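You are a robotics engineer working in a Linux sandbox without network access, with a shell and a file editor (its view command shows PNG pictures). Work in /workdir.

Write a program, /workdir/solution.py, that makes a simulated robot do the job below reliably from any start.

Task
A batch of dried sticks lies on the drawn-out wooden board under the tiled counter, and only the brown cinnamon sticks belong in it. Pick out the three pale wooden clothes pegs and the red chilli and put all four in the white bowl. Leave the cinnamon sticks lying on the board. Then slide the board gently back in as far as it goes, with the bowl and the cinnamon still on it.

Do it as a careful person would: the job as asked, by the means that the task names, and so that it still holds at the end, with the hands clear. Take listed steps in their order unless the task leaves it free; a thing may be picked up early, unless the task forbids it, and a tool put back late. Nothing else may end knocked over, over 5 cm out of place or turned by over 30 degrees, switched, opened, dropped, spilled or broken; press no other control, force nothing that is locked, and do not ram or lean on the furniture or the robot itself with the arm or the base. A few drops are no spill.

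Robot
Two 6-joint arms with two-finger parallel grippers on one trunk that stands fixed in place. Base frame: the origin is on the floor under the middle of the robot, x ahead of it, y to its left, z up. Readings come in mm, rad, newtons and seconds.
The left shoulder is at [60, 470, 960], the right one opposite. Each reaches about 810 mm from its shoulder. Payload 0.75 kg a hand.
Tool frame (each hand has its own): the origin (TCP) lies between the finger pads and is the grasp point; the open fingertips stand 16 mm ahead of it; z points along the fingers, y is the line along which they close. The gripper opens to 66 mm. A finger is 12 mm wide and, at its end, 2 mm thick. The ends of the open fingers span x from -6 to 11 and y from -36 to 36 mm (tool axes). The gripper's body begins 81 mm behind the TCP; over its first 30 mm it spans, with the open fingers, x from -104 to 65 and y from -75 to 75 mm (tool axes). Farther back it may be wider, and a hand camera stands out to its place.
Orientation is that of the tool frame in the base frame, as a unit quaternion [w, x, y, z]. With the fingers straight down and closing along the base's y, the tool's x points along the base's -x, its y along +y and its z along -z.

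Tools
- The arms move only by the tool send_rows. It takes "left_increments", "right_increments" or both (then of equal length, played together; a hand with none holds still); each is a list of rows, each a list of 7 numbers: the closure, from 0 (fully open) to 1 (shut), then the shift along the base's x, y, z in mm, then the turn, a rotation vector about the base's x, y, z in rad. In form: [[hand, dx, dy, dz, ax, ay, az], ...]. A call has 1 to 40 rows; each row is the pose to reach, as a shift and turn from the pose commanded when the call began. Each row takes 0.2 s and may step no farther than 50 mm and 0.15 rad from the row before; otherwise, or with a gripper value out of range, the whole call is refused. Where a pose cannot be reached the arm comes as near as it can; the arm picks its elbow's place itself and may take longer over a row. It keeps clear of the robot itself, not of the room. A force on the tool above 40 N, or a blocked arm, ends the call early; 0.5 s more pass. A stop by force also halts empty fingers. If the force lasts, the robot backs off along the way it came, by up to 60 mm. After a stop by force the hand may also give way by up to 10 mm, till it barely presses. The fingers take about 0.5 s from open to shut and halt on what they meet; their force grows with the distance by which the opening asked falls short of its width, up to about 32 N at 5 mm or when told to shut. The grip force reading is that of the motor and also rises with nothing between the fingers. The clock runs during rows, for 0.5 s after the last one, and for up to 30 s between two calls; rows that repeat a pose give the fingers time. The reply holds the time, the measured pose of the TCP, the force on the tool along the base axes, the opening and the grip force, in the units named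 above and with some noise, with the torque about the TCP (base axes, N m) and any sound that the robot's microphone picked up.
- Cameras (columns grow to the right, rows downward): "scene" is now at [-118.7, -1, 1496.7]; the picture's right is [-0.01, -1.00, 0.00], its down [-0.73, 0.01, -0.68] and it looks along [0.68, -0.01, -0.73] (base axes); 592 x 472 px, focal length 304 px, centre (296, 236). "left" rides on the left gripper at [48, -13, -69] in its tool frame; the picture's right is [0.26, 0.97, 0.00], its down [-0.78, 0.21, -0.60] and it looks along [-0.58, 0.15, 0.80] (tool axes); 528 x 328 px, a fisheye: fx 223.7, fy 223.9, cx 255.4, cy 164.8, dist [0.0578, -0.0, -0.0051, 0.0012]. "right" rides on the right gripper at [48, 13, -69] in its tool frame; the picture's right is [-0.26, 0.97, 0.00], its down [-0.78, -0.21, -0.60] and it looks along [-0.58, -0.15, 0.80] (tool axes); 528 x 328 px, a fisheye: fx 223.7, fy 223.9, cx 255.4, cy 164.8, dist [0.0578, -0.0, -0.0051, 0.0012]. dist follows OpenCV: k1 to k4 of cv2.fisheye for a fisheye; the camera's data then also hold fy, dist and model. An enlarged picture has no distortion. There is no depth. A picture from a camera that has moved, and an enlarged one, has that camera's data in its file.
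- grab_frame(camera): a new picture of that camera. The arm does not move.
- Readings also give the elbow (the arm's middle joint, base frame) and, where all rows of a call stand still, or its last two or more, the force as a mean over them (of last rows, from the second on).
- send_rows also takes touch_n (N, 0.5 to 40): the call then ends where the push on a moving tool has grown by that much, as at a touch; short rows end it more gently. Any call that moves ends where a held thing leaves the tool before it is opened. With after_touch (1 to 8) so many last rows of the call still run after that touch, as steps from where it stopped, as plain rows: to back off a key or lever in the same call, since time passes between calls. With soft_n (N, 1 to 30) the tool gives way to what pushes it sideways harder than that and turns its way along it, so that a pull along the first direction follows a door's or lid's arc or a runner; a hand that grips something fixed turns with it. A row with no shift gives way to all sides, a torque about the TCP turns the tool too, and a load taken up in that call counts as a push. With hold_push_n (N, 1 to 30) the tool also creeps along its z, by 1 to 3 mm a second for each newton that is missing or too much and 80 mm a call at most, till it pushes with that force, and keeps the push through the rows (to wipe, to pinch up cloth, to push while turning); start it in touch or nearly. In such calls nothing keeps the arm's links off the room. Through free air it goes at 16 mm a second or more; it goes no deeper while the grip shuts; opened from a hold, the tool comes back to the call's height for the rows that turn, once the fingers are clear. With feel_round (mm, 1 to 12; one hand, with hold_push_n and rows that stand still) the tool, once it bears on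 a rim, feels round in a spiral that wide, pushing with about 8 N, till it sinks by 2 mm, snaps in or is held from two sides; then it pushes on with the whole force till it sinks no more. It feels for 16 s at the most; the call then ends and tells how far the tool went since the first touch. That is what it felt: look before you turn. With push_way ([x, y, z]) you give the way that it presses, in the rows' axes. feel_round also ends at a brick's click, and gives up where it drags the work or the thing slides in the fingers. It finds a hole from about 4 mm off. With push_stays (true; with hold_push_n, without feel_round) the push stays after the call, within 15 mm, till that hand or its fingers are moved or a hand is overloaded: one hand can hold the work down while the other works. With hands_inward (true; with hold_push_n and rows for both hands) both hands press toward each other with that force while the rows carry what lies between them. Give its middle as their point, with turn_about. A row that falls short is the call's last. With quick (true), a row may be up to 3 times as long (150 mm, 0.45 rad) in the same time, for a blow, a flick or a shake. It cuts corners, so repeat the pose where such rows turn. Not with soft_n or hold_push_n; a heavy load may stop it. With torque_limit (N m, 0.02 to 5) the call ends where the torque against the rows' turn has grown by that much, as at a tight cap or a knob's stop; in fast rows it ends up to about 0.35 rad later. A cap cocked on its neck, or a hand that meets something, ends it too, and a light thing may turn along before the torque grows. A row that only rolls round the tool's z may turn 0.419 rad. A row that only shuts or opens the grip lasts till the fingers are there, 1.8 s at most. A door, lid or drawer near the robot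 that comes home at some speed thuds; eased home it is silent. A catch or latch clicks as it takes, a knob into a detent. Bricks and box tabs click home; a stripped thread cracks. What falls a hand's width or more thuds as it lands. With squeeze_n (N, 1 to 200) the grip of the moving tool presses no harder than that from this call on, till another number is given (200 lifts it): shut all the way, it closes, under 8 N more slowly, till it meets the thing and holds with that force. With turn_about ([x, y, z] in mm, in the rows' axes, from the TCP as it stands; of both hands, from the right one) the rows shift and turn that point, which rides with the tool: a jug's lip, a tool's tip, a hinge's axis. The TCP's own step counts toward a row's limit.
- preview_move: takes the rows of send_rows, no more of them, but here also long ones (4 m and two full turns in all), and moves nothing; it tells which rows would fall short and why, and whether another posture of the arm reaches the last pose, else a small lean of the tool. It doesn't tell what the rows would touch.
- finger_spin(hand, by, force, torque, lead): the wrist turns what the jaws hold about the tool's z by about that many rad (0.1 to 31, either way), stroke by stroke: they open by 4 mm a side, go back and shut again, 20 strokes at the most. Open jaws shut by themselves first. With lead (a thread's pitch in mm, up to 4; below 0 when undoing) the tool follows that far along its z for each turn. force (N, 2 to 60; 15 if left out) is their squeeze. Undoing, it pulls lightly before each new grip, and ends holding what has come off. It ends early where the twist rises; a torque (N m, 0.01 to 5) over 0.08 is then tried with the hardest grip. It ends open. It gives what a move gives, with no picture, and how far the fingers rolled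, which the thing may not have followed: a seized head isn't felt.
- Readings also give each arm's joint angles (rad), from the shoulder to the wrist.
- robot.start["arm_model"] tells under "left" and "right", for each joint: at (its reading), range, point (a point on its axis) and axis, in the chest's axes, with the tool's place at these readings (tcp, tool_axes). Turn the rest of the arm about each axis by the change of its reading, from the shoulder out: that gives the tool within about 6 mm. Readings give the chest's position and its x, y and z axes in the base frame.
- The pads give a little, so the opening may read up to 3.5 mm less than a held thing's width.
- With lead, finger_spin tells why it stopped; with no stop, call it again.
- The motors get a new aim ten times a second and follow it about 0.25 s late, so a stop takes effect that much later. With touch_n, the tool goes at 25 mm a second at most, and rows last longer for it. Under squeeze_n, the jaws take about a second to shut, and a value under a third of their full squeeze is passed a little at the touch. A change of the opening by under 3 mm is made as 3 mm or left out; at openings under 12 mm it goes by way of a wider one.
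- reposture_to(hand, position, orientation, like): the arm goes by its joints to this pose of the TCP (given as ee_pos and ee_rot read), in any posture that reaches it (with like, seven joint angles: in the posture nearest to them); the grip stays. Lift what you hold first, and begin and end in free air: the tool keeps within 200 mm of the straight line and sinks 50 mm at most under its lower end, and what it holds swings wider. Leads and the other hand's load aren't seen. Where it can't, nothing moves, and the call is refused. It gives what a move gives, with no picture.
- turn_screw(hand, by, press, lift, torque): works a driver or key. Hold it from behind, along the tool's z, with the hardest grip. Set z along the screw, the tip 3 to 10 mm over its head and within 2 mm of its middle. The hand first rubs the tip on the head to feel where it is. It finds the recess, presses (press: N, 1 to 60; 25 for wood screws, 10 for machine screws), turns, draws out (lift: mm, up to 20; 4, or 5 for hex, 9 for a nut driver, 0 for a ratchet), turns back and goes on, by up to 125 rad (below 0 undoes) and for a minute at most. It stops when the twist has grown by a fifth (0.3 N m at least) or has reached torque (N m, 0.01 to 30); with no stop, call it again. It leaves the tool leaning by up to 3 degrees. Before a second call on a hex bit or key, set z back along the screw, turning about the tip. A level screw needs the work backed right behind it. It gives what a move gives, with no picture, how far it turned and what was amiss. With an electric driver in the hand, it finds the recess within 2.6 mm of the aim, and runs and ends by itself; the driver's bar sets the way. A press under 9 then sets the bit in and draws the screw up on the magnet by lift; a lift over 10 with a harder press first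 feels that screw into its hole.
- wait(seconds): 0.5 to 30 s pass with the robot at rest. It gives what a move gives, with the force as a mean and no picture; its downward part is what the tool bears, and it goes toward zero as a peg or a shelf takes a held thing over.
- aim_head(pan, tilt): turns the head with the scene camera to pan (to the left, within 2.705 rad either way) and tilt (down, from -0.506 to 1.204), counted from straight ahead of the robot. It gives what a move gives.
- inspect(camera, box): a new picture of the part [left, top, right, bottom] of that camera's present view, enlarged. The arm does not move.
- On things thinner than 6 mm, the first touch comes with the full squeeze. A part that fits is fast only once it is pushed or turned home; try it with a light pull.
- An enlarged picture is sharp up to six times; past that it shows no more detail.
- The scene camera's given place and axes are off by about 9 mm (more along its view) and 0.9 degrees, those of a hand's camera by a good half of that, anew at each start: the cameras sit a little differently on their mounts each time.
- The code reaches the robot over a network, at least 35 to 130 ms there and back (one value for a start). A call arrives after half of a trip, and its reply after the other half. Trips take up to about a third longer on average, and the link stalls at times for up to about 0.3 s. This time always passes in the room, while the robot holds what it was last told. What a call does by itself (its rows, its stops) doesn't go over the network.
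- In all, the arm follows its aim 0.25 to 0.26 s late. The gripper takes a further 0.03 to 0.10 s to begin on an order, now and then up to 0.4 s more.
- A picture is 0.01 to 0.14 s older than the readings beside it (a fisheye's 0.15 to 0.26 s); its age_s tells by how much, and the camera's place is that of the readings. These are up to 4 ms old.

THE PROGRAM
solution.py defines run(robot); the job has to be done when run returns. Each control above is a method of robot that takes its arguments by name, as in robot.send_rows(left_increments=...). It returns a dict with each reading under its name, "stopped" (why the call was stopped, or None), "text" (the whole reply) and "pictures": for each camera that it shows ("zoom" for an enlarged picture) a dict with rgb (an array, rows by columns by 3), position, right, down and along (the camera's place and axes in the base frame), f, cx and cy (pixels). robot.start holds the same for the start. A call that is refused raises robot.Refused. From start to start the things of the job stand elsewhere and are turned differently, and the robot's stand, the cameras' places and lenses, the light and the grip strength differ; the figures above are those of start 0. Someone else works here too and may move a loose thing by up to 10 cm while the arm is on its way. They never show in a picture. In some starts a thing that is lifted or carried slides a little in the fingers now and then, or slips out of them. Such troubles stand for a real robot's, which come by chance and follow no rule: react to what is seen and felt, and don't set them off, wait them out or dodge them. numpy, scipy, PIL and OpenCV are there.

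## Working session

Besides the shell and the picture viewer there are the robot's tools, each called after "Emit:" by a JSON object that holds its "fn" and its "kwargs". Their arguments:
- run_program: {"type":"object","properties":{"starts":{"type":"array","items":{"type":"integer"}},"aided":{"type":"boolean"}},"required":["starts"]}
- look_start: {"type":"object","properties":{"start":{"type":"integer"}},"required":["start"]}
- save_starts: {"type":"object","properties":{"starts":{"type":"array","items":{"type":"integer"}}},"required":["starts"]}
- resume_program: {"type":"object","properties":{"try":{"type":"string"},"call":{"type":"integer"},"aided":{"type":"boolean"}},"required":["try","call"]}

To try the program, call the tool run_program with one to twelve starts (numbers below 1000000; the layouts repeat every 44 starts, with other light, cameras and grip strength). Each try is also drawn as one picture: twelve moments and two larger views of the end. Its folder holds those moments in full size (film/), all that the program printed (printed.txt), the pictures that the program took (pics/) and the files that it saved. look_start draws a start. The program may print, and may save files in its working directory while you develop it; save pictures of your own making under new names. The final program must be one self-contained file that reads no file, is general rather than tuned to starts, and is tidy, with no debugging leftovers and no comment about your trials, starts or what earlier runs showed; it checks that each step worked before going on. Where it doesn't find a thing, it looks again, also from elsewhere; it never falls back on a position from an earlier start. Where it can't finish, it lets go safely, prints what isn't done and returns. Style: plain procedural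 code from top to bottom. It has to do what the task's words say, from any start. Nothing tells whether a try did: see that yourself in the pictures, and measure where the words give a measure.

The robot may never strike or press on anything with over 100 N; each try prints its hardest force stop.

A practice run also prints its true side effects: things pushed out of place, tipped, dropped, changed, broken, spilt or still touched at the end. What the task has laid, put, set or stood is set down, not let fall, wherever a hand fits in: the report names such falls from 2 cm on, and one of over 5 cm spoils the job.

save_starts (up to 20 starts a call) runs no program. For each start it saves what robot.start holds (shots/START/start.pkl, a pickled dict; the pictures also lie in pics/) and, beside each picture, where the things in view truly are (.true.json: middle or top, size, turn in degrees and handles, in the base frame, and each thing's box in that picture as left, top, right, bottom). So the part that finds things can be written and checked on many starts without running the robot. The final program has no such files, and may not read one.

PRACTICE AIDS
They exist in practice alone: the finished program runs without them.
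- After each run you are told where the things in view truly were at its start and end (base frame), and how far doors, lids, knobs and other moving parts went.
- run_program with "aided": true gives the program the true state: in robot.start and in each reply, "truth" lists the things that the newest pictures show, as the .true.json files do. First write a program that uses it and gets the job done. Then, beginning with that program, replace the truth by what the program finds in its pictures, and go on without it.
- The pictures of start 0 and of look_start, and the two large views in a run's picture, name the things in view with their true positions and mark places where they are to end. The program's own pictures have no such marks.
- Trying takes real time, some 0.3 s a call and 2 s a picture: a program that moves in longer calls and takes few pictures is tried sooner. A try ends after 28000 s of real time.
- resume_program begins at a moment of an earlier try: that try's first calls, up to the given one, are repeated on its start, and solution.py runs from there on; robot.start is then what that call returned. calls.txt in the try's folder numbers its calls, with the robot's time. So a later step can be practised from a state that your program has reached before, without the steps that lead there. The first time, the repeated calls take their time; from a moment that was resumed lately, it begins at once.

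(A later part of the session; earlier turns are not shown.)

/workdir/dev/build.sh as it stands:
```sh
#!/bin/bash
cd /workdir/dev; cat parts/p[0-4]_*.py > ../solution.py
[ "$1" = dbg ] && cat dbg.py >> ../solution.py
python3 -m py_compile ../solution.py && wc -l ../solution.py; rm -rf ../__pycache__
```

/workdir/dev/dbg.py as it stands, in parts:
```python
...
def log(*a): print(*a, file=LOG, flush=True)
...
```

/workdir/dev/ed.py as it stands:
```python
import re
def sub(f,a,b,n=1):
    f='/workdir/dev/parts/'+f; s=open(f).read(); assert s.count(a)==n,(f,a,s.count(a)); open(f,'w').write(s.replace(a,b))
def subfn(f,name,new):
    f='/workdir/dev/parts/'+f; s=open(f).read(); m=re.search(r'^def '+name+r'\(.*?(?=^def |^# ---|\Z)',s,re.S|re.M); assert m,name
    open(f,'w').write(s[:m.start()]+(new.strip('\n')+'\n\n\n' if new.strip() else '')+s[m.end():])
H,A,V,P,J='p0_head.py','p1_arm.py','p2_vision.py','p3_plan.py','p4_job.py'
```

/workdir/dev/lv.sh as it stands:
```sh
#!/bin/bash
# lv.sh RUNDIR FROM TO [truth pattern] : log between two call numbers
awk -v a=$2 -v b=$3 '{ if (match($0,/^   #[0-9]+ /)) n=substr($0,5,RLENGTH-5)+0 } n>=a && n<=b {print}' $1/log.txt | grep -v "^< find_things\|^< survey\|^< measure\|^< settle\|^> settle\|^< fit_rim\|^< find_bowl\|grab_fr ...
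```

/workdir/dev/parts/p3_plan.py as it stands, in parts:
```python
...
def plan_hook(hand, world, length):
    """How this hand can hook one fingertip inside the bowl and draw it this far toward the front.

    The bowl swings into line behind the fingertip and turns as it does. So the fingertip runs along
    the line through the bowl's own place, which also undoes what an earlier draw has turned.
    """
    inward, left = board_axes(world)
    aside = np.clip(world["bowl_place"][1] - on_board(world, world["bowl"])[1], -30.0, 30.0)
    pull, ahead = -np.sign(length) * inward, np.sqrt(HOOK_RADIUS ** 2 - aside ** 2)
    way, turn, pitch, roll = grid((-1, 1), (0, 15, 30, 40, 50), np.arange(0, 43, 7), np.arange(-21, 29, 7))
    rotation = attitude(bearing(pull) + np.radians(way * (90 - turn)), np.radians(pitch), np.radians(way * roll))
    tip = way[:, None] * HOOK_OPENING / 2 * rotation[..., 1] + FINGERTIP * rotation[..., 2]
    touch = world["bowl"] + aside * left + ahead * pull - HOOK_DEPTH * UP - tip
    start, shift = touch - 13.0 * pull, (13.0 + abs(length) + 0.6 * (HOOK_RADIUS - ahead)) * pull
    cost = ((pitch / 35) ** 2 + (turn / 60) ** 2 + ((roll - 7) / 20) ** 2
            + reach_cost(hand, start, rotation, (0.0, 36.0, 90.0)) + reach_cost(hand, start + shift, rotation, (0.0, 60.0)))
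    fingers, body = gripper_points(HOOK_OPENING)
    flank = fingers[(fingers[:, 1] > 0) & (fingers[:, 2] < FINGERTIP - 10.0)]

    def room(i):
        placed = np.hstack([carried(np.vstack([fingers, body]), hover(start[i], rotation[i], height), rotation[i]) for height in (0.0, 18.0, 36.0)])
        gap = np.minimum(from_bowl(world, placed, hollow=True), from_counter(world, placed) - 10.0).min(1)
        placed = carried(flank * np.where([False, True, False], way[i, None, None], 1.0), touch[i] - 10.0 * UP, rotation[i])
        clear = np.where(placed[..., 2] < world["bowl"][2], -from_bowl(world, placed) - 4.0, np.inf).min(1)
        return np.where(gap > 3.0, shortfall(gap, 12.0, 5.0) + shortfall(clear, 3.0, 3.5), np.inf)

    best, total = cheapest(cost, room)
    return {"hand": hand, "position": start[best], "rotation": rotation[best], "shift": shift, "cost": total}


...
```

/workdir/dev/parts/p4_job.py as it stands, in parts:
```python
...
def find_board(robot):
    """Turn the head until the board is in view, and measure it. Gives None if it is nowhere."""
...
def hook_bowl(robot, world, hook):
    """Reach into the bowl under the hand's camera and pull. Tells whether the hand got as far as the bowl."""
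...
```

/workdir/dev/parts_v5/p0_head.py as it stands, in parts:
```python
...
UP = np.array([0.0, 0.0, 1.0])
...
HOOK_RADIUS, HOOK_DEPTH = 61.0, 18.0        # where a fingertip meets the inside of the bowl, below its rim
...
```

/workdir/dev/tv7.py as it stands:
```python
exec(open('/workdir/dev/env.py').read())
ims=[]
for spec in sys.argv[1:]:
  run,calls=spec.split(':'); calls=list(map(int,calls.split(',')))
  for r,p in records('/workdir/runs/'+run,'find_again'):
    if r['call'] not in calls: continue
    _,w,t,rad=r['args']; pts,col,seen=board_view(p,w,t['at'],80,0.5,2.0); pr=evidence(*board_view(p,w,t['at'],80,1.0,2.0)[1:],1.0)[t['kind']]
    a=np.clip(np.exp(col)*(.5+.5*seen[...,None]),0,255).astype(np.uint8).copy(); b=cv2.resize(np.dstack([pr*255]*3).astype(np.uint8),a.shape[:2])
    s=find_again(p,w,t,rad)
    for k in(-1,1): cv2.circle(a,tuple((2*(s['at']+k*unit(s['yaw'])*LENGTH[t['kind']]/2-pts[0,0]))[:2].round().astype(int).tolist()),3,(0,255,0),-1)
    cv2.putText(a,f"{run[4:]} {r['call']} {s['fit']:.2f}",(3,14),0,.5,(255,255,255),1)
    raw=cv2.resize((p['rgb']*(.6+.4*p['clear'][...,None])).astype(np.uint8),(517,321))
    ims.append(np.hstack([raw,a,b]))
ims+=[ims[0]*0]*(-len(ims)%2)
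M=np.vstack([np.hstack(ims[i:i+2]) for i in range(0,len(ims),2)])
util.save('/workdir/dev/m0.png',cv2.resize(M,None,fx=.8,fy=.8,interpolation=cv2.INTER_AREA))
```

```bash
cd /workdir/dev; python3 - <<'EOF'
from ed import *
sub(P,'''    touch = world["bowl"] + aside * left + ahead * pull - HOOK_DEPTH * UP - tip
''','''    # A leaning finger bears on the bowl not with its very tip, but higher up.
    beyond = 8.0 * (rotation[..., 2] @ left) / -rotation[..., 2, 2]
    touch = world["bowl"] + np.outer(aside + beyond, left) + ahead * pull - HOOK_DEPTH * UP - tip
''')
EOF
./build.sh dbg; cd ..; W=190 dev/lv.sh runs/028_start109 160 200 | grep -v "^> lower\|^< lower" | head -60
```

```text
1311 ../solution.py
 #160 t245 r n16 d[-400.6 -314.9 179.8] a[-19.3 37.5 -47.8] -> [ 256. -441.2 1150.1] F[9.6 1.8 7.1] op45.9 g0.0 
 #161 t246 r n3 d[ -6. 1.2 -40.1] a[ 1.6 2.5 -1.3] -> [ 247.6 -438.9 1110.9] F[10.2 3.1 8.4] op45.9 g0.0 
 TRUTH chilli[585, 22, 810]160.0 bowl[583, 22, 830]-27.0 peg[584, 21, 822]170.0 peg[585, 23, 833]-4.0T1 peg[650, -119, 806]93.0T90 board[764, 180, 786]199.1
< choose [12.28, {kind=peg at=[ 654.1 -118.5 806. ] yaw=-1.51 fit=0.75 tried=[{hand=right position=[ 660.2 -135.9 814.8] rotation=(70, 45, 0) opening=46.00 offset=0.00 cost=1.97}]}, {hand=ri
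> close_in [{kind=peg at=[ 654.1 -118.5 806. ] yaw=-1.51 fit=0.75 tried=[{hand=right position=[ 660.2 -135.9 814.8] rotation=(70, 45, 0) opening=46.00 offset=0.00 cost=1.97}]}, {hand=right p
 #163 t252 r n18 d[ 372. 228.3 -191.1] a[ 27.6 -39.5 65.4] -> [ 614.2 -211. 915.4] F[-18.2 -5.5 2.5] op45.9 g0.0 
 TRUTH chilli[585, 22, 810]160.0 bowl[583, 22, 830]-27.0 peg[584, 21, 822]170.0 peg[585, 23, 833]-4.0T1 peg[650, -119, 806]93.0T90 board[764, 180, 786]199.1 stick[804, 12, 804]-45.0 stick[83
< find_again {kind=peg at=[ 683.6 -103.6 806. ] yaw=1.51 fit=0.81}
 #165 t254 r n7 d[ 37.8 63.3 -37.5] a[-4.2 -8.7 -7.1] -> [ 650.7 -149.7 876. ] F[-20.2 -9.1 3.8] op45.9 g0.1 
< find_again {kind=peg at=[ 676. -115.5 806. ] yaw=1.50 fit=0.81}
 #167 t256 r n4 d[ 14.4 13.6 -31.2] a[ 4. 7.1 -0.7] -> [ 665.7 -133.2 844.1] F[-26.9 -9.7 4. ] op45.9 g0.0 
< find_again {kind=peg at=[ 677.4 -114.6 806. ] yaw=1.49 fit=0.74}
< close_in {hand=right position=[ 671.9 -125.6 814.8] rotation=(61, 45, 0) opening=46.00 offset=0.00 cost=1.99}
> pick [{kind=peg at=[ 677.3 -115.6 806. ] yaw=1.49 fit=0.75 tried=[{hand=right position=[ 660.2 -135.9 814.8] rotation=(70, 45, 0) opening=46.00 offset=0.00 cost=1.97}]}, {hand=right positi
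 #169 t258 r n4 d[ 6.2 7.6 -12. ] a[-0.1 0.7 -0.3] -> [ 672.9 -129.7 832.6] F[-29.3 -11.5 3.7] op45.9 g0.1 
 #170 t259 r n4 d[ -1. 4.1 -12. ] a[-0. -0.2 0.2] -> [ 674.5 -126.1 828.3] F[-11.2 -6.3 8.5] op45.9 g0.1 
 #171 t260 r n3 d[ -2.6 0.5 -11. ] a[-0.5 0.1 0.1] -> [ 675.8 -123.9 828.2] F[ 6.6 0. 11.4] op45.9 g0.0 
 #172 t261 r n1 d[ 0. 0. 10.9] a[0. 0. 0.] -> [ 675.7 -124.1 827.9] F[-4.2 -2.5 5.2] op45.5 g0.0 
 #173 t264 r n7 d[0. 0. 0.] a[0. 0. 0.] -> [ 671. -118.8 826.8] F[-6.1 -2.1 6.3] op9.6 g17.1 
< shut 9.60
< plan_lift [-36.8 30.9 0. ]
 #174 t268 r n11 d[-36.8 30.9 124. ] a[0. 0. 0.] -> [634.2 -93.3 913.7] F[ 8.8 3.9 -5.2] op9.2 g17.1 
< pick {kind=peg middle=[-1.7 0. 14.3] axis=[-0.7 0. 0.7] ends=[[ 25.4 0. -13.7]
 [-28.9 0. 42.3]]}
> put_in_bowl [right, {kind=peg middle=[-1.7 0. 14.3] axis=[-0.7 0. 0.7] ends=[[ 25.4 0. -13.7]
 [-28.9 0. 42.3]]}]
 #175 t270 r n6 d[-99.6 53.9 56.2] a[ 1.2 -2.6 -19.3] -> [536.5 -37.3 979.6] F[16.7 14.7 -1.8] op9.2 g17.3 
 TRUTH chilli[585, 22, 810]160.0 bowl[584, 23, 830]-27.0 peg[585, 22, 822]170.0 peg[585, 24, 833]-4.0T1 peg[529, -34, 963]46.0T97 board[765, 181, 786]198.1 stick[805, 13, 804]-45.0 stick[840
< sight_bowl [598.7 14.5 859.4]
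 #177 t272 r n6 d[ 28.2 21.2 -59.3] a[-1.7 4.8 -0.5] -> [560.8 -16.1 941.3] F[-18. -16.4 -1.5] op9.2 g17.3 
 #178 t273 r n3 d[ 3.9 -0. -21. ] a[-1.3 1.7 -0.2] -> [563.9 -15.3 918.9] F[-20.5 -17.7 -1.3] op9.2 g17.7 
 TRUTH chilli[585, 22, 810]160.0 bowl[584, 23, 830]-27.0 peg[585, 22, 822]170.0 peg[585, 24, 833]-4.0T1 peg[555, -13, 902]45.0T95 board[765, 181, 786]198.1 stick[805, 13, 804]-45.0 stick[840
< sight_bowl [600.9 15.7 855.9]
 #180 t275 r n4 d[ 21.7 17.2 -32.1] a[-0. -0.2 -0. ] -> [585.9 1.5 886.2] F[-20.9 -17.5 0.7] op9.2 g17.3 
 #181 t278 r n4 d[ 7.2 7.1 -11.8] a[-0.1 0. 0.1] -> [594.1 7.1 873.9] F[-0.1 1.7 2.8] op9.2 g17.2 
 #182 t279 r n3 d[-1. 1.5 -6.9] a[ 0.1 -0.1 0. ] -> [595. 7.6 871.5] F[-4.5 -4.5 2.8] op9.2 g17.3 
 #183 t280 r n3 d[-1.9 1. -5.9] a[0.1 0.2 0.1] -> [593.3 7.7 860.1] F[10.5 9.8 5.3] op9.2 g16.7 
 #184 t281 r n2 d[-0.2 0.9 -4. ] a[-0.1 0.1 -0. ] -> [593.5 8.3 860.2] F[-24.7 -23.5 1.5] op9.2 g17.1 
 #185 t282 r n2 d[-0.4 0.3 -4. ] a[-0. -0.2 -0. ] -> [594.4 10. 859.5] F[17.1 15.1 7.4] op9.2 g17.1 
 #186 t283 r n2 d[-1.3 -1.4 -4. ] a[-0.3 0.8 0. ] -> [594.4 10.1 859.4] F[2.7 2.5 5.5] op9.2 g17.7 
 #187 t284 r n2 d[-1.3 -1.5 -4. ] a[-0.7 0.4 0.1] -> [592.8 8.7 859.8] F[-21.3 -19.6 5.3] op9.2 g17.5 
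 #188 t285 r n2 d[ 0.3 -0.1 -4. ] a[ 0. -0.2 0.3] -> [593.9 10.5 858.6] F[16.5 15.9 11.9] op9.2 g17.2 
 #189 t285 r n1 d[ 0. 0. 11.1] a[0. 0. 0.] -> [592.5 9. 859. ] F[-5.2 -4.9 3.5] op9.2 g17.8 
 #190 t286 r n3 d[0. 0. 0.] a[0. 0. 0.] -> [591.4 8.1 857.8] F[9.4 7.6 5.3] op24.4 g0.2 
 #191 t288 r n7 d[-11.7 -10.5 78.5] a[0. 0. 0.] -> [577.7 -3.1 901.7] F[20.9 19.7 -3.5] op24.4 g0.1 
 #192 t290 r n4 d[-5.2 -4.7 35.1] a[0. 0. 0.] -> [572.4 -7.9 932.6] F[ 2. 1.2 -7.9] op24.4 g0.0 
< put_in_bowl True
 #193 t294 r n17 d[-322.4 -432.1 177.4] a[-13.2 34.3 -40.5] -> [ 256.7 -436.1 1148.6] F[9.9 2.9 7.1] op24.4 g0.2 
 TRUTH chilli[585, 23, 810]159.0 bowl[584, 23, 830]-27.0 peg[585, 31, 822]167.0T2 peg[587, 42, 827]-13.0T78 peg[585, 20, 832]38.0T77 board[765, 181, 786]198.1
> draw_bowl []
< plan_draw 96.00
< plan_hook {hand=left position=[555.4 -17.7 854.9] rotation=(-60, 42, 0) shift=[-77.8 -77.6 -0. ] cost=1.62}
< plan_hook {hand=right position=[559. -32. 848.9] rotation=(-45, 14, 21) shift=[-77.8 -77.6 -0. ] cost=7.37}
> hook_bowl [{hand=left position=[555.4 -17.7 854.9] rotation=(-60, 42, 0) shift=[-81.8 -81.7 -0. ] cost=1.62}]
 #196 t301 l n20 d[ 269.6 -399.9 -197.9] a[-22.7 -34.8 -57.5] -> [522.5 43.9 935.9] F[-13.5 10.8 0.6] op48.2 g0.0 
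 TRUTH chilli[585, 23, 810]159.0 bowl[584, 23, 830]-27.0 peg[585, 31, 822]167.0T2 peg[587, 42, 827]-13.0T78 peg[585, 20, 832]38.0T77 board[765, 181, 786]198.1 stick[805, 13, 804]-45.0 stick[
< sight_bowl [577. 33. 866.4]
 #198 t303 l n4 d[-11.8 -27. -20.6] a[-0.5 -0.8 -0. ] -> [509.4 15.6 915. ] F[-14.1 12.9 1.3] op48.2 g0.0 
< sight_bowl [574.4 36.6 866.4]
 #200 t305 l n3 d[ 7.3 -9.9 -18.7] a[-0.1 -0.1 -0. ] -> [517.6 6. 899.4] F[-4.9 5.6 4. ] op48.2 g0.0 
```

Emit:
{"fn": "run_program", "kwargs": {"starts": [132,134,136,141,142,144,151,153,154,164,168,172], "aided": true}}

```text
start 132: the program ran to its end; ended at 318 s after 218 calls; force stops 0; side effects: none; picture: runs/029_start132/film.png
truly, at the start (base frame, mm): dried chilli middle [490.0, 126.0, 806.0], turned -116.0 degrees; soup bowl middle [662.0, 153.0, 830.0], turned -45.0 degrees; dolly peg middle [488.0, 216.0, 805.0], turned -34.0 degrees; dolly peg middle [598.0, 301.0, 805.0], turned -45.0 degrees; dolly peg middle [684.0, -110.0, 805.0], turned -10.0 degrees; pull-out board middle [728.0, 215.0, 786.0], slid to 200.0 (shut 0.0, open 200.0)
truly, at the end (base frame, mm): dried chilli middle [693.0, 182.0, 810.0], turned -37.0 degrees; soup bowl middle [693.0, 186.0, 830.0], turned -53.0 degrees; dolly peg middle [694.0, 188.0, 822.0], turned -35.0 degrees; dolly peg middle [686.0, 177.0, 822.0], turned -35.0 degrees; dolly peg middle [695.0, 189.0, 832.0], turned 40.0 degrees; pull-out board middle [924.0, 411.0, 786.0], slid to -77.8 (shut 0.0, open 200.0)
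truly, parts that move: pull-out board slides from 0 (shut) to 200 (open) mm: 200 at the start, -77.8 to 200 on the way, -77.8 at the end
The board is in as far as the bowl allows, about 44 mm short of its own stop.
calls 218 clock 317.5 real 1022

start 134: the program ran to its end; ended at 369 s after 256 calls; force stops 0; side effects: none; picture: runs/029_start134/film.png
truly, at the start (base frame, mm): dried chilli middle [386.0, 109.0, 806.0], turned -37.0 degrees; soup bowl middle [620.0, 111.0, 830.0], turned -45.0 degrees; dolly peg middle [443.0, 199.0, 805.0], turned -135.0 degrees; dolly peg middle [556.0, 260.0, 805.0], turned -45.0 degrees; dolly peg middle [600.0, -68.0, 805.0], turned -107.0 degrees; pull-out board middle [693.0, 179.0, 786.0], slid to 200.0 (shut 0.0, open 200.0)
truly, at the end (base frame, mm): dried chilli middle [651.0, 148.0, 810.0], turned -15.0 degrees; soup bowl middle [648.0, 139.0, 830.0], turned -27.0 degrees; dolly peg middle [651.0, 149.0, 822.0], turned -14.0 degrees; dolly peg middle [641.0, 139.0, 819.0], turned -15.0 degrees; dolly peg middle [651.0, 137.0, 832.0], turned -110.0 degrees; pull-out board middle [885.0, 371.0, 786.0], slid to -71.4 (shut 0.0, open 200.0)
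truly, parts that move: pull-out board slides from 0 (shut) to 200 (open) mm: 200 at the start, -71.4 to 200 on the way, -71.4 at the end
The board is in as far as the bowl allows, about 48 mm short of its own stop.
calls 256 clock 369.0 real 1170

start 136: the program ran to its end; ended at 307 s after 214 calls; force stops 0; side effects: none; picture: runs/029_start136/film.png
truly, at the start (base frame, mm): dried chilli middle [452.0, 26.0, 806.0], turned 59.0 degrees; soup bowl middle [624.0, 45.0, 830.0], turned 37.0 degrees; dolly peg middle [550.0, 182.0, 805.0], turned -45.0 degrees; dolly peg middle [585.0, 218.0, 805.0], turned -45.0 degrees; dolly peg middle [670.0, -146.0, 805.0], turned -109.0 degrees; pull-out board middle [728.0, 144.0, 786.0], slid to 200.0 (shut 0.0, open 200.0)
truly, at the end (base frame, mm): dried chilli middle [658.0, 73.0, 810.0], turned 135.0 degrees; soup bowl middle [657.0, 74.0, 830.0], turned 32.0 degrees; dolly peg middle [662.0, 77.0, 823.0], turned -52.0 degrees; dolly peg middle [650.0, 71.0, 822.0], turned -52.0 degrees; dolly peg middle [652.0, 73.0, 833.0], turned -143.0 degrees; pull-out board middle [887.0, 302.0, 786.0], slid to -24.2 (shut 0.0, open 200.0)
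truly, parts that move: pull-out board slides from 0 (shut) to 200 (open) mm: 200 at the start, -24.2 to 200 on the way, -24.2 at the end
The board is in as far as the bowl allows, about 97 mm short of its own stop.
calls 214 clock 306.6 real 1038

start 141: the program ran to its end; ended at 327 s after 223 calls; force stops 0; side effects: none; picture: runs/029_start141/film.png
truly, at the start (base frame, mm): dried chilli middle [461.0, 152.0, 806.0], turned -100.0 degrees; soup bowl middle [682.0, 102.0, 830.0], turned -45.0 degrees; dolly peg middle [583.0, 215.0, 805.0], turned -45.0 degrees; dolly peg middle [618.0, 250.0, 805.0], turned -45.0 degrees; dolly peg middle [718.0, -93.0, 805.0], turned 80.0 degrees; pull-out board middle [728.0, 144.0, 786.0], slid to 200.0 (shut 0.0, open 200.0)
truly, at the end (base frame, mm): dried chilli middle [718.0, 123.0, 810.0], turned -150.0 degrees; soup bowl middle [717.0, 125.0, 830.0], turned -30.0 degrees; dolly peg middle [716.0, 125.0, 822.0], turned -59.0 degrees; dolly peg middle [718.0, 117.0, 833.0], turned -50.0 degrees; dolly peg middle [720.0, 134.0, 840.0], turned 26.0 degrees; pull-out board middle [944.0, 360.0, 786.0], slid to -105.0 (shut 0.0, open 200.0)
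truly, parts that move: pull-out board slides from 0 (shut) to 200 (open) mm: 200 at the start, -105 to 200 on the way, -105 at the end
The board is in as far as the bowl allows, about 13 mm short of its own stop.
calls 223 clock 327.0 real 1025

start 142: the program ran to its end; ended at 419 s after 240 calls; force stops 0; side effects: dolly peg was let fall 2 cm into its place; picture: runs/029_start142/film.png
truly, at the start (base frame, mm): dried chilli middle [396.0, 37.0, 806.0], turned -17.0 degrees; soup bowl middle [619.0, 30.0, 830.0], turned -57.0 degrees; dolly peg middle [419.0, 127.0, 805.0], turned 113.0 degrees; dolly peg middle [471.0, 197.0, 805.0], turned -34.0 degrees; dolly peg middle [588.0, -152.0, 805.0], turned 93.0 degrees; pull-out board middle [693.0, 179.0, 786.0], slid to 200.0 (shut 0.0, open 200.0); cinnamon stick middle [671.0, -134.0, 804.0], turned -45.0 degrees
truly, at the end (base frame, mm): dried chilli middle [731.0, 143.0, 810.0], turned -36.0 degrees; soup bowl middle [730.0, 145.0, 830.0], turned -58.0 degrees; dolly peg middle [717.0, 133.0, 825.0], turned 147.0 degrees; dolly peg middle [728.0, 143.0, 822.0], turned -31.0 degrees; dolly peg middle [730.0, 146.0, 835.0], turned 51.0 degrees; pull-out board middle [810.0, 296.0, 786.0], slid to 34.7 (shut 0.0, open 200.0)
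truly, parts that move: pull-out board slides from 0 (shut) to 200 (open) mm: 200 at the start, 34.7 to 200 on the way, 34.7 at the end
#8 hook_bowl False
#12 hook_bowl False
#16 hook_bowl False
#20 hook_bowl False
#24 hook_bowl False
#28 hook_bowl False
#32 hook_bowl False
#36 hook_bowl False
#40 hook_bowl False
#44 close_in None
#72 lay_on_board None
#137 close_in None
The board is in as far as the bowl allows, about 156 mm short of its own stop.
calls 240 clock 418.5 real 1235

start 144: the program ran to its end; ended at 360 s after 241 calls; force stops 0; side effects: dried chilli was let fall 3 cm into its place; dolly peg was let fall 2 cm into its place; picture: runs/029_start144/film.png
truly, at the start (base frame, mm): dried chilli middle [527.0, 49.0, 806.0], turned -147.0 degrees; soup bowl middle [682.0, 102.0, 830.0], turned -45.0 degrees; dolly peg middle [583.0, 215.0, 805.0], turned -45.0 degrees; dolly peg middle [618.0, 250.0, 805.0], turned -45.0 degrees; dolly peg middle [670.0, -64.0, 805.0], turned 98.0 degrees; pull-out board middle [728.0, 144.0, 786.0], slid to 200.0 (shut 0.0, open 200.0)
truly, at the end (base frame, mm): soup bowl middle [717.0, 130.0, 830.0], turned -37.0 degrees; dolly peg middle [716.0, 125.0, 822.0], turned -24.0 degrees; dolly peg middle [705.0, 116.0, 826.0], turned -28.0 degrees; dolly peg middle [707.0, 138.0, 832.0], turned 33.0 degrees; pull-out board middle [945.0, 360.0, 786.0], slid to -106.1 (shut 0.0, open 200.0)
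truly, parts that move: pull-out board slides from 0 (shut) to 200 (open) mm: 200 at the start, -106.1 to 200 on the way, -106.1 at the end
#68 close_in None
#132 look_behind_bowl [{kind=peg at=[651.4  52.6 806. ] yaw=-1.35 fit=0.36 tried=[]}]
#134 close_in None
#141 look_behind_bowl [{kind=peg at=[660.7 -73.5 806. ] yaw=-1.47 fit=0.32 tried=[]}]
The board is in as far as the bowl allows, about 14 mm short of its own stop.
calls 241 clock 359.7 real 1096

start 151: the program ran to its end; ended at 330 s after 233 calls; force stops 0; side effects: none; picture: runs/029_start151/film.png
truly, at the start (base frame, mm): dried chilli middle [361.0, 89.0, 806.0], turned -27.0 degrees; soup bowl middle [601.0, 92.0, 830.0], turned -45.0 degrees; dolly peg middle [414.0, 148.0, 805.0], turned -80.0 degrees; dolly peg middle [537.0, 240.0, 805.0], turned -45.0 degrees; dolly peg middle [677.0, -119.0, 805.0], turned -121.0 degrees; pull-out board middle [693.0, 179.0, 786.0], slid to 200.0 (shut 0.0, open 200.0)
truly, at the end (base frame, mm): dried chilli middle [627.0, 119.0, 810.0], turned -35.0 degrees; soup bowl middle [632.0, 125.0, 830.0], turned -39.0 degrees; dolly peg middle [628.0, 118.0, 822.0], turned -28.0 degrees; dolly peg middle [631.0, 130.0, 822.0], turned -29.0 degrees; dolly peg middle [629.0, 119.0, 833.0], turned -140.0 degrees; pull-out board middle [875.0, 362.0, 786.0], slid to -57.9 (shut 0.0, open 200.0)
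truly, parts that move: pull-out board slides from 0 (shut) to 200 (open) mm: 200 at the start, -57.9 to 200 on the way, -57.9 at the end
The board is in as far as the bowl allows, about 61 mm short of its own stop.
calls 233 clock 330.2 real 1035

start 153: the program ran to its end; ended at 425 s after 282 calls; force stops 0; side effects: none; picture: runs/029_start153/film.png
truly, at the start (base frame, mm): dried chilli middle [483.0, 91.0, 806.0], turned 139.0 degrees; soup bowl middle [690.0, 110.0, 830.0], turned -45.0 degrees; dolly peg middle [496.0, 180.0, 805.0], turned 127.0 degrees; dolly peg middle [626.0, 259.0, 805.0], turned -45.0 degrees; dolly peg middle [682.0, -120.0, 805.0], turned 95.0 degrees; pull-out board middle [763.0, 179.0, 786.0], slid to 200.0 (shut 0.0, open 200.0)
truly, at the end (base frame, mm): dried chilli middle [728.0, 131.0, 810.0], turned 136.0 degrees; soup bowl middle [727.0, 134.0, 830.0], turned -56.0 degrees; dolly peg middle [724.0, 137.0, 833.0], turned 137.0 degrees; dolly peg middle [725.0, 131.0, 822.0], turned -51.0 degrees; dolly peg middle [719.0, 127.0, 842.0], turned 38.0 degrees; pull-out board middle [953.0, 369.0, 786.0], slid to -68.1 (shut 0.0, open 200.0)
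truly, parts that move: pull-out board slides from 0 (shut) to 200 (open) mm: 200 at the start, -68.1 to 200 on the way, -68.1 at the end
#12 close_in None
#126 close_in None
#146 pick None
#162 pick None
#185 pick None
The board is in as far as the bowl allows, about 50 mm short of its own stop.
calls 282 clock 424.8 real 1305

start 154: the program ran to its end; ended at 372 s after 247 calls; force stops 0; side effects: dolly peg was let fall 2 cm into its place; picture: runs/029_start154/film.png
truly, at the start (base frame, mm): dried chilli middle [553.0, 0.0, 806.0], turned 165.0 degrees; soup bowl middle [648.0, 69.0, 830.0], turned -45.0 degrees; dolly peg middle [495.0, 105.0, 805.0], turned 123.0 degrees; dolly peg middle [585.0, 217.0, 805.0], turned -45.0 degrees; dolly peg middle [624.0, -102.0, 805.0], turned -149.0 degrees; pull-out board middle [728.0, 144.0, 786.0], slid to 200.0 (shut 0.0, open 200.0)
truly, at the end (base frame, mm): dried chilli middle [676.0, 92.0, 810.0], turned 143.0 degrees; soup bowl middle [681.0, 101.0, 830.0], turned -62.0 degrees; dolly peg middle [683.0, 102.0, 822.0], turned 131.0 degrees; dolly peg middle [673.0, 94.0, 823.0], turned -49.0 degrees; dolly peg middle [652.0, 109.0, 834.0], turned -89.0 degrees; pull-out board middle [911.0, 327.0, 786.0], slid to -59.0 (shut 0.0, open 200.0)
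truly, parts that move: pull-out board slides from 0 (shut) to 200 (open) mm: 200 at the start, -59 to 200 on the way, -59 at the end
#130 close_in None
The board is in as far as the bowl allows, about 61 mm short of its own stop.
calls 247 clock 371.8 real 1271

start 164: the program ran to its end; ended at 328 s after 222 calls; force stops 0; side effects: none; picture: runs/029_start164/film.png
truly, at the start (base frame, mm): dried chilli middle [449.0, -23.0, 806.0], turned 9.0 degrees; soup bowl middle [612.0, 24.0, 830.0], turned 123.0 degrees; dolly peg middle [442.0, 81.0, 805.0], turned 123.0 degrees; dolly peg middle [535.0, 167.0, 805.0], turned -45.0 degrees; dolly peg middle [615.0, -164.0, 805.0], turned -125.0 degrees; pull-out board middle [728.0, 144.0, 786.0], slid to 200.0 (shut 0.0, open 200.0)
truly, at the end (base frame, mm): dried chilli middle [638.0, 54.0, 810.0], turned -45.0 degrees; soup bowl middle [640.0, 56.0, 830.0], turned 118.0 degrees; dolly peg middle [639.0, 56.0, 822.0], turned 136.0 degrees; dolly peg middle [638.0, 56.0, 833.0], turned -44.0 degrees; dolly peg middle [639.0, 42.0, 842.0], turned -159.0 degrees; pull-out board middle [874.0, 290.0, 786.0], slid to -6.8 (shut 0.0, open 200.0)
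truly, parts that move: pull-out board slides from 0 (shut) to 200 (open) mm: 200 at the start, -6.8 to 200 on the way, -6.8 at the end
The board is in as far as the bowl allows, about 114 mm short of its own stop.
calls 222 clock 327.9 real 1015

start 168: the program ran to its end; ended at 330 s after 218 calls; force stops 0; side effects: none; picture: runs/029_start168/film.png
truly, at the start (base frame, mm): dried chilli middle [445.0, 60.0, 806.0], turned 30.0 degrees; soup bowl middle [668.0, 88.0, 830.0], turned -45.0 degrees; dolly peg middle [503.0, 207.0, 805.0], turned -62.0 degrees; dolly peg middle [604.0, 236.0, 805.0], turned -45.0 degrees; dolly peg middle [696.0, -117.0, 805.0], turned 54.0 degrees; pull-out board middle [763.0, 179.0, 786.0], slid to 200.0 (shut 0.0, open 200.0)
truly, at the end (base frame, mm): dried chilli middle [712.0, 105.0, 810.0], turned -41.0 degrees; soup bowl middle [709.0, 103.0, 830.0], turned -63.0 degrees; dolly peg middle [698.0, 102.0, 818.0], turned -41.0 degrees; dolly peg middle [711.0, 106.0, 822.0], turned -41.0 degrees; dolly peg middle [698.0, 120.0, 833.0], turned 23.0 degrees; pull-out board middle [931.0, 347.0, 786.0], slid to -37.2 (shut 0.0, open 200.0)
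truly, parts that move: pull-out board slides from 0 (shut) to 200 (open) mm: 200 at the start, -37.2 to 200 on the way, -37.2 at the end
#10 close_in None
The board is in as far as the bowl allows, about 81 mm short of its own stop.
calls 218 clock 330.2 real 1117

start 172: the program ran to its end; ended at 375 s after 248 calls; force stops 0; side effects: none; picture: runs/029_start172/film.png
truly, at the start (base frame, mm): dried chilli middle [508.0, 64.0, 806.0], turned -56.0 degrees; soup bowl middle [672.0, 93.0, 830.0], turned -45.0 degrees; dolly peg middle [573.0, 206.0, 805.0], turned -45.0 degrees; dolly peg middle [513.0, 194.0, 805.0], turned -25.0 degrees; dolly peg middle [713.0, -136.0, 805.0], turned 163.0 degrees; pull-out board middle [763.0, 179.0, 786.0], slid to 200.0 (shut 0.0, open 200.0)
truly, at the end (base frame, mm): dried chilli middle [701.0, 124.0, 810.0], turned -28.0 degrees; soup bowl middle [703.0, 126.0, 830.0], turned -45.0 degrees; dolly peg middle [696.0, 129.0, 833.0], turned -27.0 degrees; dolly peg middle [703.0, 126.0, 822.0], turned -28.0 degrees; dolly peg middle [704.0, 114.0, 842.0], turned -152.0 degrees; pull-out board middle [946.0, 362.0, 786.0], slid to -58.8 (shut 0.0, open 200.0)
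truly, parts that move: pull-out board slides from 0 (shut) to 200 (open) mm: 200 at the start, -58.8 to 200 on the way, -58.8 at the end
#118 close_in None
#127 close_in None
#136 close_in None
#145 close_in None
The board is in as far as the bowl allows, about 59 mm short of its own stop.
calls 248 clock 374.6 real 1259
```

```bash
cd /workdir; sed -n 1,60p runs/029_start142/log.txt | grep -v "^< find_things\|^< measure\|^< settle\|^> settle\|grab_frame\|inspect" | sed -e 's/  */ /g' | cut -c1-260 | head -48; ls runs/029_start142/pics | head -20
```

```text
 #1 t2 l n9 d[-67.2 281.3 63.3] a[-0.6 -0.5 -0. ] -> [ 254.3 437.7 1115.3] F[ 9.8 -3.4 7.5] op65.9 g0.0 
 #2 t5 r n10 d[ -80.9 -313.7 63.1] a[ 0.6 -0.3 -0.1] -> [ 252.2 -443.4 1117.9] F[9.9 2.4 7. ] op65.9 g0.0 
 #3 aim_head {'pan': 0.05, 'tilt': 0.78}
 TRUTH chilli[396, 37, 806]-17.0 bowl[619, 30, 830]-57.0 peg[419, 127, 805]113.0 peg[471, 197, 805]-34.0 peg[588, -152, 805]93.0 board[693, 179, 786]200.0
 TRUTH chilli[396, 37, 806]-17.0 bowl[619, 30, 830]-57.0 peg[419, 127, 805]113.0 peg[471, 197, 805]-34.0 peg[588, -152, 805]93.0 board[693, 179, 786]200.0
< find_board {front=[ 486.5 -101.7 800. ] heading=0.82 counter=464.56 advance=41.92 fit=0.88}
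 TRUTH chilli[396, 37, 806]-17.0 bowl[619, 30, 830]-57.0 peg[419, 127, 805]113.0 peg[471, 197, 805]-34.0 peg[588, -152, 805]93.0 board[693, 179, 786]200.0
< find_bowl [[672.1 27.7 861. ], 0.91]
< survey {front=[ 486.5 -101.7 800. ] heading=0.82 counter=464.56 slid=0.00 in_bowl=[] offset=[0. 0. 0.] bowl=[672.1 27.7 861. ] bowl_place=[221.3 -47.4] things=[{kind=peg at=[525.1 191. 806. ] yaw=-0.58 fit=0.89 tried=[]}, {kind=peg at=[472.5 123. 806. ] yaw=
< choose [12.00, {kind=chilli at=[445.6 33.9 806. ] yaw=-0.26 fit=0.73 tried=[]}, {hand=left position=[440.3 35.4 816.7] rotation=(-15, 20, 0) opening=46.00 offset=0.00 cost=0.00}, False]
> draw_bowl []
< plan_draw 170.00
< plan_hook {hand=left position=[617.3 -11.3 842.2] rotation=(-73, 42, 28) shift=[-63.5 -68. -0. ] cost=6.47}
< plan_hook {hand=right position=[628. -19.6 866.5] rotation=(137, 0, 21) shift=[-63.5 -68. -0. ] cost=inf}
> hook_bowl [{hand=left position=[617.3 -11.3 842.2] rotation=(-73, 42, 28) shift=[-63.5 -68. -0. ] cost=6.47}]
 #7 t14 l n20 d[ 305.5 -390.3 -182.5] a[ -2.9 -53.6 -78.3] -> [551.2 53.9 921.2] F[-15.9 12.3 1.5] op48.1 g0.1 
 TRUTH chilli[396, 37, 806]-17.0 bowl[619, 30, 830]-57.0 peg[419, 127, 805]113.0 peg[471, 197, 805]-34.0 peg[588, -152, 805]93.0 board[693, 179, 786]200.0 stick[706, -98, 804]-45.0 stick[671, -134, 804]-45.0
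< find_bowl [[624.4 28.3 861. ], 0.67]
< fit_rim [[615. 32.3 861.6], [-0. 0. 1.], 0.74]
< fit_rim [[615.2 32. 861.8], [-0. -0. 1.], 0.74]
< fit_rim [[615.1 32. 861.9], [-0. -0. 1.], 0.74]
< fit_rim [[615.1 32.2 861.8], [-0. -0. 1.], 0.74]
< sight_bowl [612.3 32.5 858.7]
< hook_bowl False
< draw_bowl True
 #9 t18 l n18 d[-301.2 386.1 188.8] a[ 4. 52. 78.9] -> [ 257.2 435.1 1121.7] F[10.2 -3. 8.5] op48.1 g0.0 
 TRUTH chilli[396, 37, 806]-17.0 bowl[619, 30, 830]-57.0 peg[419, 127, 805]113.0 peg[471, 197, 805]-34.0 peg[588, -152, 805]93.0 board[693, 179, 786]200.0
< find_bowl [[672.1 27.7 861. ], 0.91]
< survey {front=[ 486.5 -101.7 800. ] heading=0.82 counter=464.56 slid=0.00 in_bowl=[] offset=[0. 0. 0.] bowl=[672.1 27.7 861. ] bowl_place=[221.3 -47.4] things=[{kind=peg at=[525.1 191.1 806. ] yaw=-0.58 fit=0.90 tried=[]}, {kind=peg at=[472.4 123. 806. ] yaw
< choose [12.00, {kind=chilli at=[445.6 33.9 806. ] yaw=-0.26 fit=0.73 tried=[]}, {hand=left position=[440.3 35.4 816.7] rotation=(-15, 20, 0) opening=46.00 offset=0.00 cost=0.00}, False]
> draw_bowl []
< plan_draw 170.00
< plan_hook {hand=left position=[617.4 -11.3 842.2] rotation=(-73, 42, 28) shift=[-63.5 -68. -0. ] cost=6.47}
< plan_hook {hand=right position=[628. -19.6 866.5] rotation=(137, 0, 21) shift=[-63.5 -68. -0. ] cost=inf}
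> hook_bowl [{hand=left position=[617.4 -11.3 842.2] rotation=(-73, 42, 28) shift=[-63.5 -68. -0. ] cost=6.47}]
 #11 t25 l n20 d[ 302.1 -387.3 -189.5] a[ -4. -52.1 -77.9] -> [553.5 52.2 923.5] F[-15.6 14.1 2.1] op48.1 g0.0 
 TRUTH chilli[396, 37, 806]-17.0 bowl[619, 30, 830]-57.0 peg[419, 127, 805]113.0 peg[471, 197, 805]-34.0 peg[588, -152, 805]93.0 board[693, 179, 786]200.0 stick[706, -98, 804]-45.0 stick[671, -134, 804]-45.0
< find_bowl [[623.5 28.7 861. ], 0.64]
< fit_rim [[614.7 32.1 862. ], [-0. -0. 1.], 0.77]
< fit_rim [[629.3 28.1 860.1], [0. 0. 1.], 0.60]
< fit_rim [[614.9 31.9 862. ], [-0. -0. 1.], 0.77]
< fit_rim [[615. 31.9 862. ], [-0. -0. 1.], 0.77]
< sight_bowl [612.7 31.7 859.8]
< hook_bowl False
< draw_bowl True
 #13 t30 l n18 d[-303.5 387.8 186.5] a[ 4. 52. 77.8] -> [ 256.9 435.4 1119.3] F[10.2 -3.5 9. ] op48.1 g0.0 
 TRUTH chilli[396, 37, 806]-17.0 bowl[619, 30, 830]-57.0 peg[419, 127, 805]113.0 peg[471, 197, 805]-34.0 peg[588, -152, 805]93.0 board[693, 179, 786]200.0
< find_bowl [[672.1 27.7 861. ], 0.91]
000_left.json
000_left.png
000_right.json
000_right.png
000_scene.json
000_scene.png
005_scene.json
005_scene.png
006_zoom.json
006_zoom.png
007_zoom.json
007_zoom.png
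010_left.json
010_left.png
012_zoom.json
012_zoom.png
015_left.json
015_left.png
017_zoom.json
017_zoom.png
```

```bash
cd /workdir; W=175 dev/lv.sh runs/029_start172 111 156 | grep -v "^> lower\|^< lower\|TRUTH\|^< choose"; grep TRUTH runs/029_start172/log.txt | sed -n 40p | cut -c1-250
```

```text
 #111 t164 l n4 d[-12.9 -13.3 -0.5] a[-0.2 -0.2 0.2] -> [515.3 -24.9 852.7] F[13.7 -9.4 -5.1] op48.2 g0.7 
 #112 t166 l n3 d[8.6 8.4 6. ] a[ 0.1 -0.2 -0.1] -> [522.6 -16.8 858.6] F[ 2.1 -1.7 -6.5] op48.2 g0.7 
< hook_bowl True
 #113 t168 l n7 d[-10.6 11.2 76.9] a[0. 0. 0.] -> [511.5 -9. 930.9] F[-1.4 0.9 -8.2] op48.0 g0.1 
 #114 t172 l n18 d[-261.5 449. 179.1] a[16.3 43.8 77.3] -> [ 255.9 434.1 1145.1] F[ 9.1 -3.3 7.2] op48.0 g0.0 
< draw_bowl True
> close_in [{kind=peg at=[ 711.2 -146.5 806. ] yaw=-0.29 fit=0.73 tried=[]}, {hand=right position=[ 700. -147.9 814.8] rotation=(7, 45, 0) opening=46.00 offset=0.00 cost=1.75}
 #117 t180 r n20 d[ 365.8 279.1 -199.3] a[ 1.9 -45.1 6.6] -> [ 611.5 -163.6 906.8] F[-15. -10.8 1.2] op46.0 g0.0 
< find_again {kind=peg at=[ 735.1 -112.1 806. ] yaw=-0.16 fit=0.83}
< close_in None
 #119 t181 r n3 d[-5. -2.8 28.6] a[0. 0. 0.] -> [ 606.5 -166.4 914.2] F[ 3.7 1.8 -8.2] op46.0 g0.1 
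 #120 t185 r n15 d[-356.5 -273.6 195.8] a[-1.4 42.8 -7.3] -> [ 259.1 -435.2 1142.4] F[9.1 2.6 6.6] op46.0 g0.1 
> close_in [{kind=peg at=[ 709.8 -146.2 806. ] yaw=-0.30 fit=0.78 tried=[{hand=right position=[ 700. -147.9 814.8] rotation=(7, 45, 0) opening=46.00 offset=0.00 cost=1.75}]}, 
 #122 t191 r n20 d[ 353.1 277.2 -222.6] a[ 1.4 -42.8 6.9] -> [ 605.6 -164.5 912.6] F[-5.8 -4.6 2.9] op46.0 g0.0 
< find_again {kind=peg at=[ 743.8 -110.1 806. ] yaw=-0.17 fit=0.83}
 #124 t194 r n7 d[ 52.6 41.7 -38.8] a[ 1.6 -7.1 7.4] -> [ 654. -121.7 869.8] F[-15.1 -10.7 5. ] op46.0 g0.0 
< find_again {kind=peg at=[ 737.7 -114.8 806. ] yaw=-0.16 fit=0.81}
 #126 t196 r n4 d[ 35.3 3.3 -26. ] a[-0.3 -0.5 0.4] -> [ 689.5 -115.2 843.1] F[-20.6 -14.6 5. ] op46.0 g0.0 
< find_again {kind=peg at=[ 781.5 -133.2 806. ] yaw=-0.24 fit=0.21}
< close_in None
 #128 t198 r n8 d[-15.8 -8.9 90.7] a[0. 0. 0.] -> [ 678.1 -124.4 909.3] F[22.1 15.4 -5.5] op46.0 g0.0 
 #129 t202 r n17 d[-428.1 -315.6 200.7] a[ -5.9 50.2 -14.2] -> [ 256.6 -439.9 1145.6] F[8. 2.9 6.3] op46.0 g0.0 
> close_in [{kind=peg at=[ 710.4 -146.1 806. ] yaw=-0.29 fit=0.75 tried=[{hand=right position=[ 700. -147.9 814.8] rotation=(7, 45, 0) opening=46.00 offset=0.00 cost=1.75}, {h
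 #131 t208 r n19 d[ 360.4 263.2 -225.8] a[ 6.3 -42.4 17.8] -> [ 608.5 -180.5 911.4] F[-12.9 -8.6 1.9] op46.0 g0.1 
< find_again {kind=peg at=[ 738.2 -109.7 806. ] yaw=-0.16 fit=0.85}
 #133 t211 r n7 d[ 44.2 57.4 -37.6] a[ 2.3 -7.5 -3.4] -> [ 652.4 -124.2 872.4] F[-12.8 -11.8 4.5] op46.0 g0.0 
< find_again {kind=peg at=[ 740.2 -114.6 806. ] yaw=-0.16 fit=0.82}
 #135 t213 r n5 d[ 39.4 6.1 -28.6] a[ 0.2 0.2 -0.3] -> [ 691.4 -115.8 841.7] F[-20. -14. 5.4] op46.0 g0.1 
< find_again {kind=peg at=[ 777.6 -133.9 806. ] yaw=-0.24 fit=0.20}
< close_in None
 #137 t215 r n8 d[-16.1 -9. 92.2] a[0. 0. 0.] -> [ 677.1 -124.1 910. ] F[22.5 15.1 -4.5] op46.0 g0.0 
 #138 t219 r n17 d[-427.1 -315.9 200. ] a[ -6.2 50.2 -13.7] -> [ 257.7 -440.3 1143.9] F[9. 2.3 7. ] op46.0 g0.0 
> close_in [{kind=peg at=[ 710.6 -146.1 806. ] yaw=-0.30 fit=0.75 tried=[{hand=right position=[ 700. -147.9 814.8] rotation=(7, 45, 0) opening=46.00 offset=0.00 cost=1.75}, {h
 #140 t226 r n19 d[ 360.8 273.6 -220.4] a[ 9.3 -37.5 4.2] -> [ 609.6 -167.6 915.6] F[-14.6 -9.1 2.1] op46.0 g0.0 
< find_again {kind=peg at=[ 733.6 -117.1 806. ] yaw=-0.18 fit=0.84}
 #142 t228 r n6 d[ 52.4 34. -37.7] a[ 1.6 -5.3 6.8] -> [ 660.6 -133.5 876.9] F[-9.4 -6. 3.9] op46.0 g0.1 
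< find_again {kind=peg at=[ 732.8 -121.3 806. ] yaw=-0.18 fit=0.86}
 #144 t230 r n4 d[ 28.9 7.4 -29. ] a[-0.2 0.1 -0.6] -> [ 688.3 -124.2 846.8] F[-24.1 -14.6 2.8] op46.0 g0.0 
< find_again {kind=peg at=[ 771.8 -129.9 806. ] yaw=-0.15 fit=0.68}
< close_in None
 #146 t232 r n8 d[-15.5 -8.5 88.4] a[0. 0. 0.] -> [ 675.3 -132.4 912.2] F[22.1 13.5 -4.2] op46.0 g0.2 
 #147 t236 r n16 d[-425.3 -307.6 197.8] a[-12.5 42.2 -9.9] -> [ 259.3 -437.1 1144.1] F[8.2 2.8 7.2] op46.0 g0.1 
> close_in [{kind=peg at=[ 713.4 -143.2 806. ] yaw=-0.29 fit=0.75 tried=[{hand=right position=[ 700. -147.9 814.8] rotation=(7, 45, 0) opening=46.00 offset=0.00 cost=1.75}, {h
 #149 t242 r n20 d[ 346.3 284.5 -224.3] a[ 2.3 -42.8 7.2] -> [ 594.1 -160. 913.5] F[-12.8 -9.5 1.4] op46.0 g0.0 
< find_again {kind=peg at=[ 737.4 -111.5 806. ] yaw=-0.17 fit=0.84}
 #151 t245 r n7 d[ 57.7 35.9 -39.7] a[ 2. -7.3 6.9] -> [ 650.9 -123. 871.5] F[-13.8 -11.2 4.6] op46.0 g0.1 
< find_again {kind=peg at=[ 736.4 -113.6 806. ] yaw=-0.16 fit=0.82}
 #153 t247 r n5 d[ 42.4 3.8 -23.6] a[5.8 8.4 0.7] -> [ 693.5 -117.4 845.5] F[-15.7 -9.3 3. ] op46.0 g0.1 
< find_again {kind=peg at=[ 724.5 -126. 806. ] yaw=-0.14 fit=0.50}
 #155 t249 r n5 d[ -1.2 -17.5 -0.7] a[-7.5 -2.7 12. ] -> [ 690.7 -133.8 824.9] F[26.8 15.8 -4.8] op46.0 g0.1 
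 #156 t250 r n3 d[ 1.6 -1.1 19.9] a[ 0.1 -1.7 -0.2] -> [ 693.4 -137.3 834.8] F[11.2 6.7 -7.6] op46.0 g0.1 
      TRUTH chilli[597, 20, 810]-29.0 bowl[598, 21, 830]-45.0 peg[590, 24, 833]-30.0T1 peg[599, 22, 822]-29.0 peg[713, -136, 805]163.0 board[763, 179, 786]200.0 stick[786, -6, 804]-45.0 stick[821, 29, 804]-45.0
```

```bash
cd /workdir; python3 dev/tv7.py 029_start172:125,127,136,145,154,158; cat > dev/t_head.py <<'EOF'
import re,glob,sys,numpy as np
np.set_printoptions(precision=1,suppress=True,linewidth=200)
R=[];M=[]
for run in sorted(glob.glob('runs/02[1-9]_*')):
    try: T=open(run+'/log.txt').read()
    except: continue
    a=re.search(r'< find_board.*heading=(\S+) counter=(\S+) advance=(\S+) fit=([\d.]+)',T); t=re.search(r'TRUTH.*bowl\[(\d+), (-?\d+)',T); b=re.search(r'< find_bowl \[\[\s*(\S+)\s+(\S+)',T)
    if not(a and t and b): continue
    R.append((run[5:],float(a[3]),float(a[1]),float(a[2]),float(b[1])-int(t[1]),float(b[2])-int(t[2])))
    for m in re.finditer(r'< survey [^\n]*? bowl=\[\s*(\S+)\s+(\S+)[^\n]*\n(?:(?!< survey)[^\n]*\n)*?> hook_bowl[^\n]*\n(?:(?!< hook_bowl)[^\n]*\n)*?< sight_bowl \[\s*(\S+)\s+(\S+)',T):
        M.append((round(np.hypot(float(m[1])-float(m[3]),float(m[2])-float(m[4]))),run[5:]))
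A=np.array([r[1:] for r in R]); print(len(A),'mean',A.mean(0),'sd',A.std(0)); print('corr adv/x',np.corrcoef(A[:,0],A[:,3])[0,1], np.polyfit(A[:,0],A[:,3],1))
for r in sorted(R,key=lambda r:-np.hypot(r[4],r[5]))[:8]: print(r[0],np.array(r[1:]))
print(len(M),np.percentile([m[0] for m in M if 'start142' not in m[1]],[50,75,90,95,99]),sorted(M)[-16:])
EOF
python3 dev/t_head.py
```

```text
97 mean [  3.7   0.8 464.7   3.8   1.3] sd [16.4  0.   3.6 14.1  9.6]
corr adv/x 0.7241867168017108 [0.6 1.5]
029_start142 [ 41.9   0.8 464.6  53.1  -2.3]
022_start7 [ 46.2   0.8 463.   37.6  -3. ]
022_start11 [ 20.    0.8 464.9  26.4  19.1]
024_start59 [ 30.1   0.8 470.4  27.5  17.1]
022_start4 [ 37.6   0.8 463.5  30.6   5.8]
026_start85 [-14.8   0.8 465.2 -29.1  -8.2]
023_start111 [ 18.4   0.8 463.7  27.3  11.2]
026_start80 [ -4.    0.8 459.6 -21.  -20.2]
136 [ 8.  12.  17.4 21.4 28.2] [(22, '026_start85'), (24, '029_start153'), (25, '029_start141'), (26, '023_start50'), (26, '029_start172'), (29, '028_start109'), (32, '025_start56'), (60, '029_start142'), (60, '029_start142'), (60, '029_start142'), (60, '029_start142'), (60, '029_start142'), (60, '029_start142'), (60, '029_start142'), (60, '029_start142'), (60, '029_start142')]
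```

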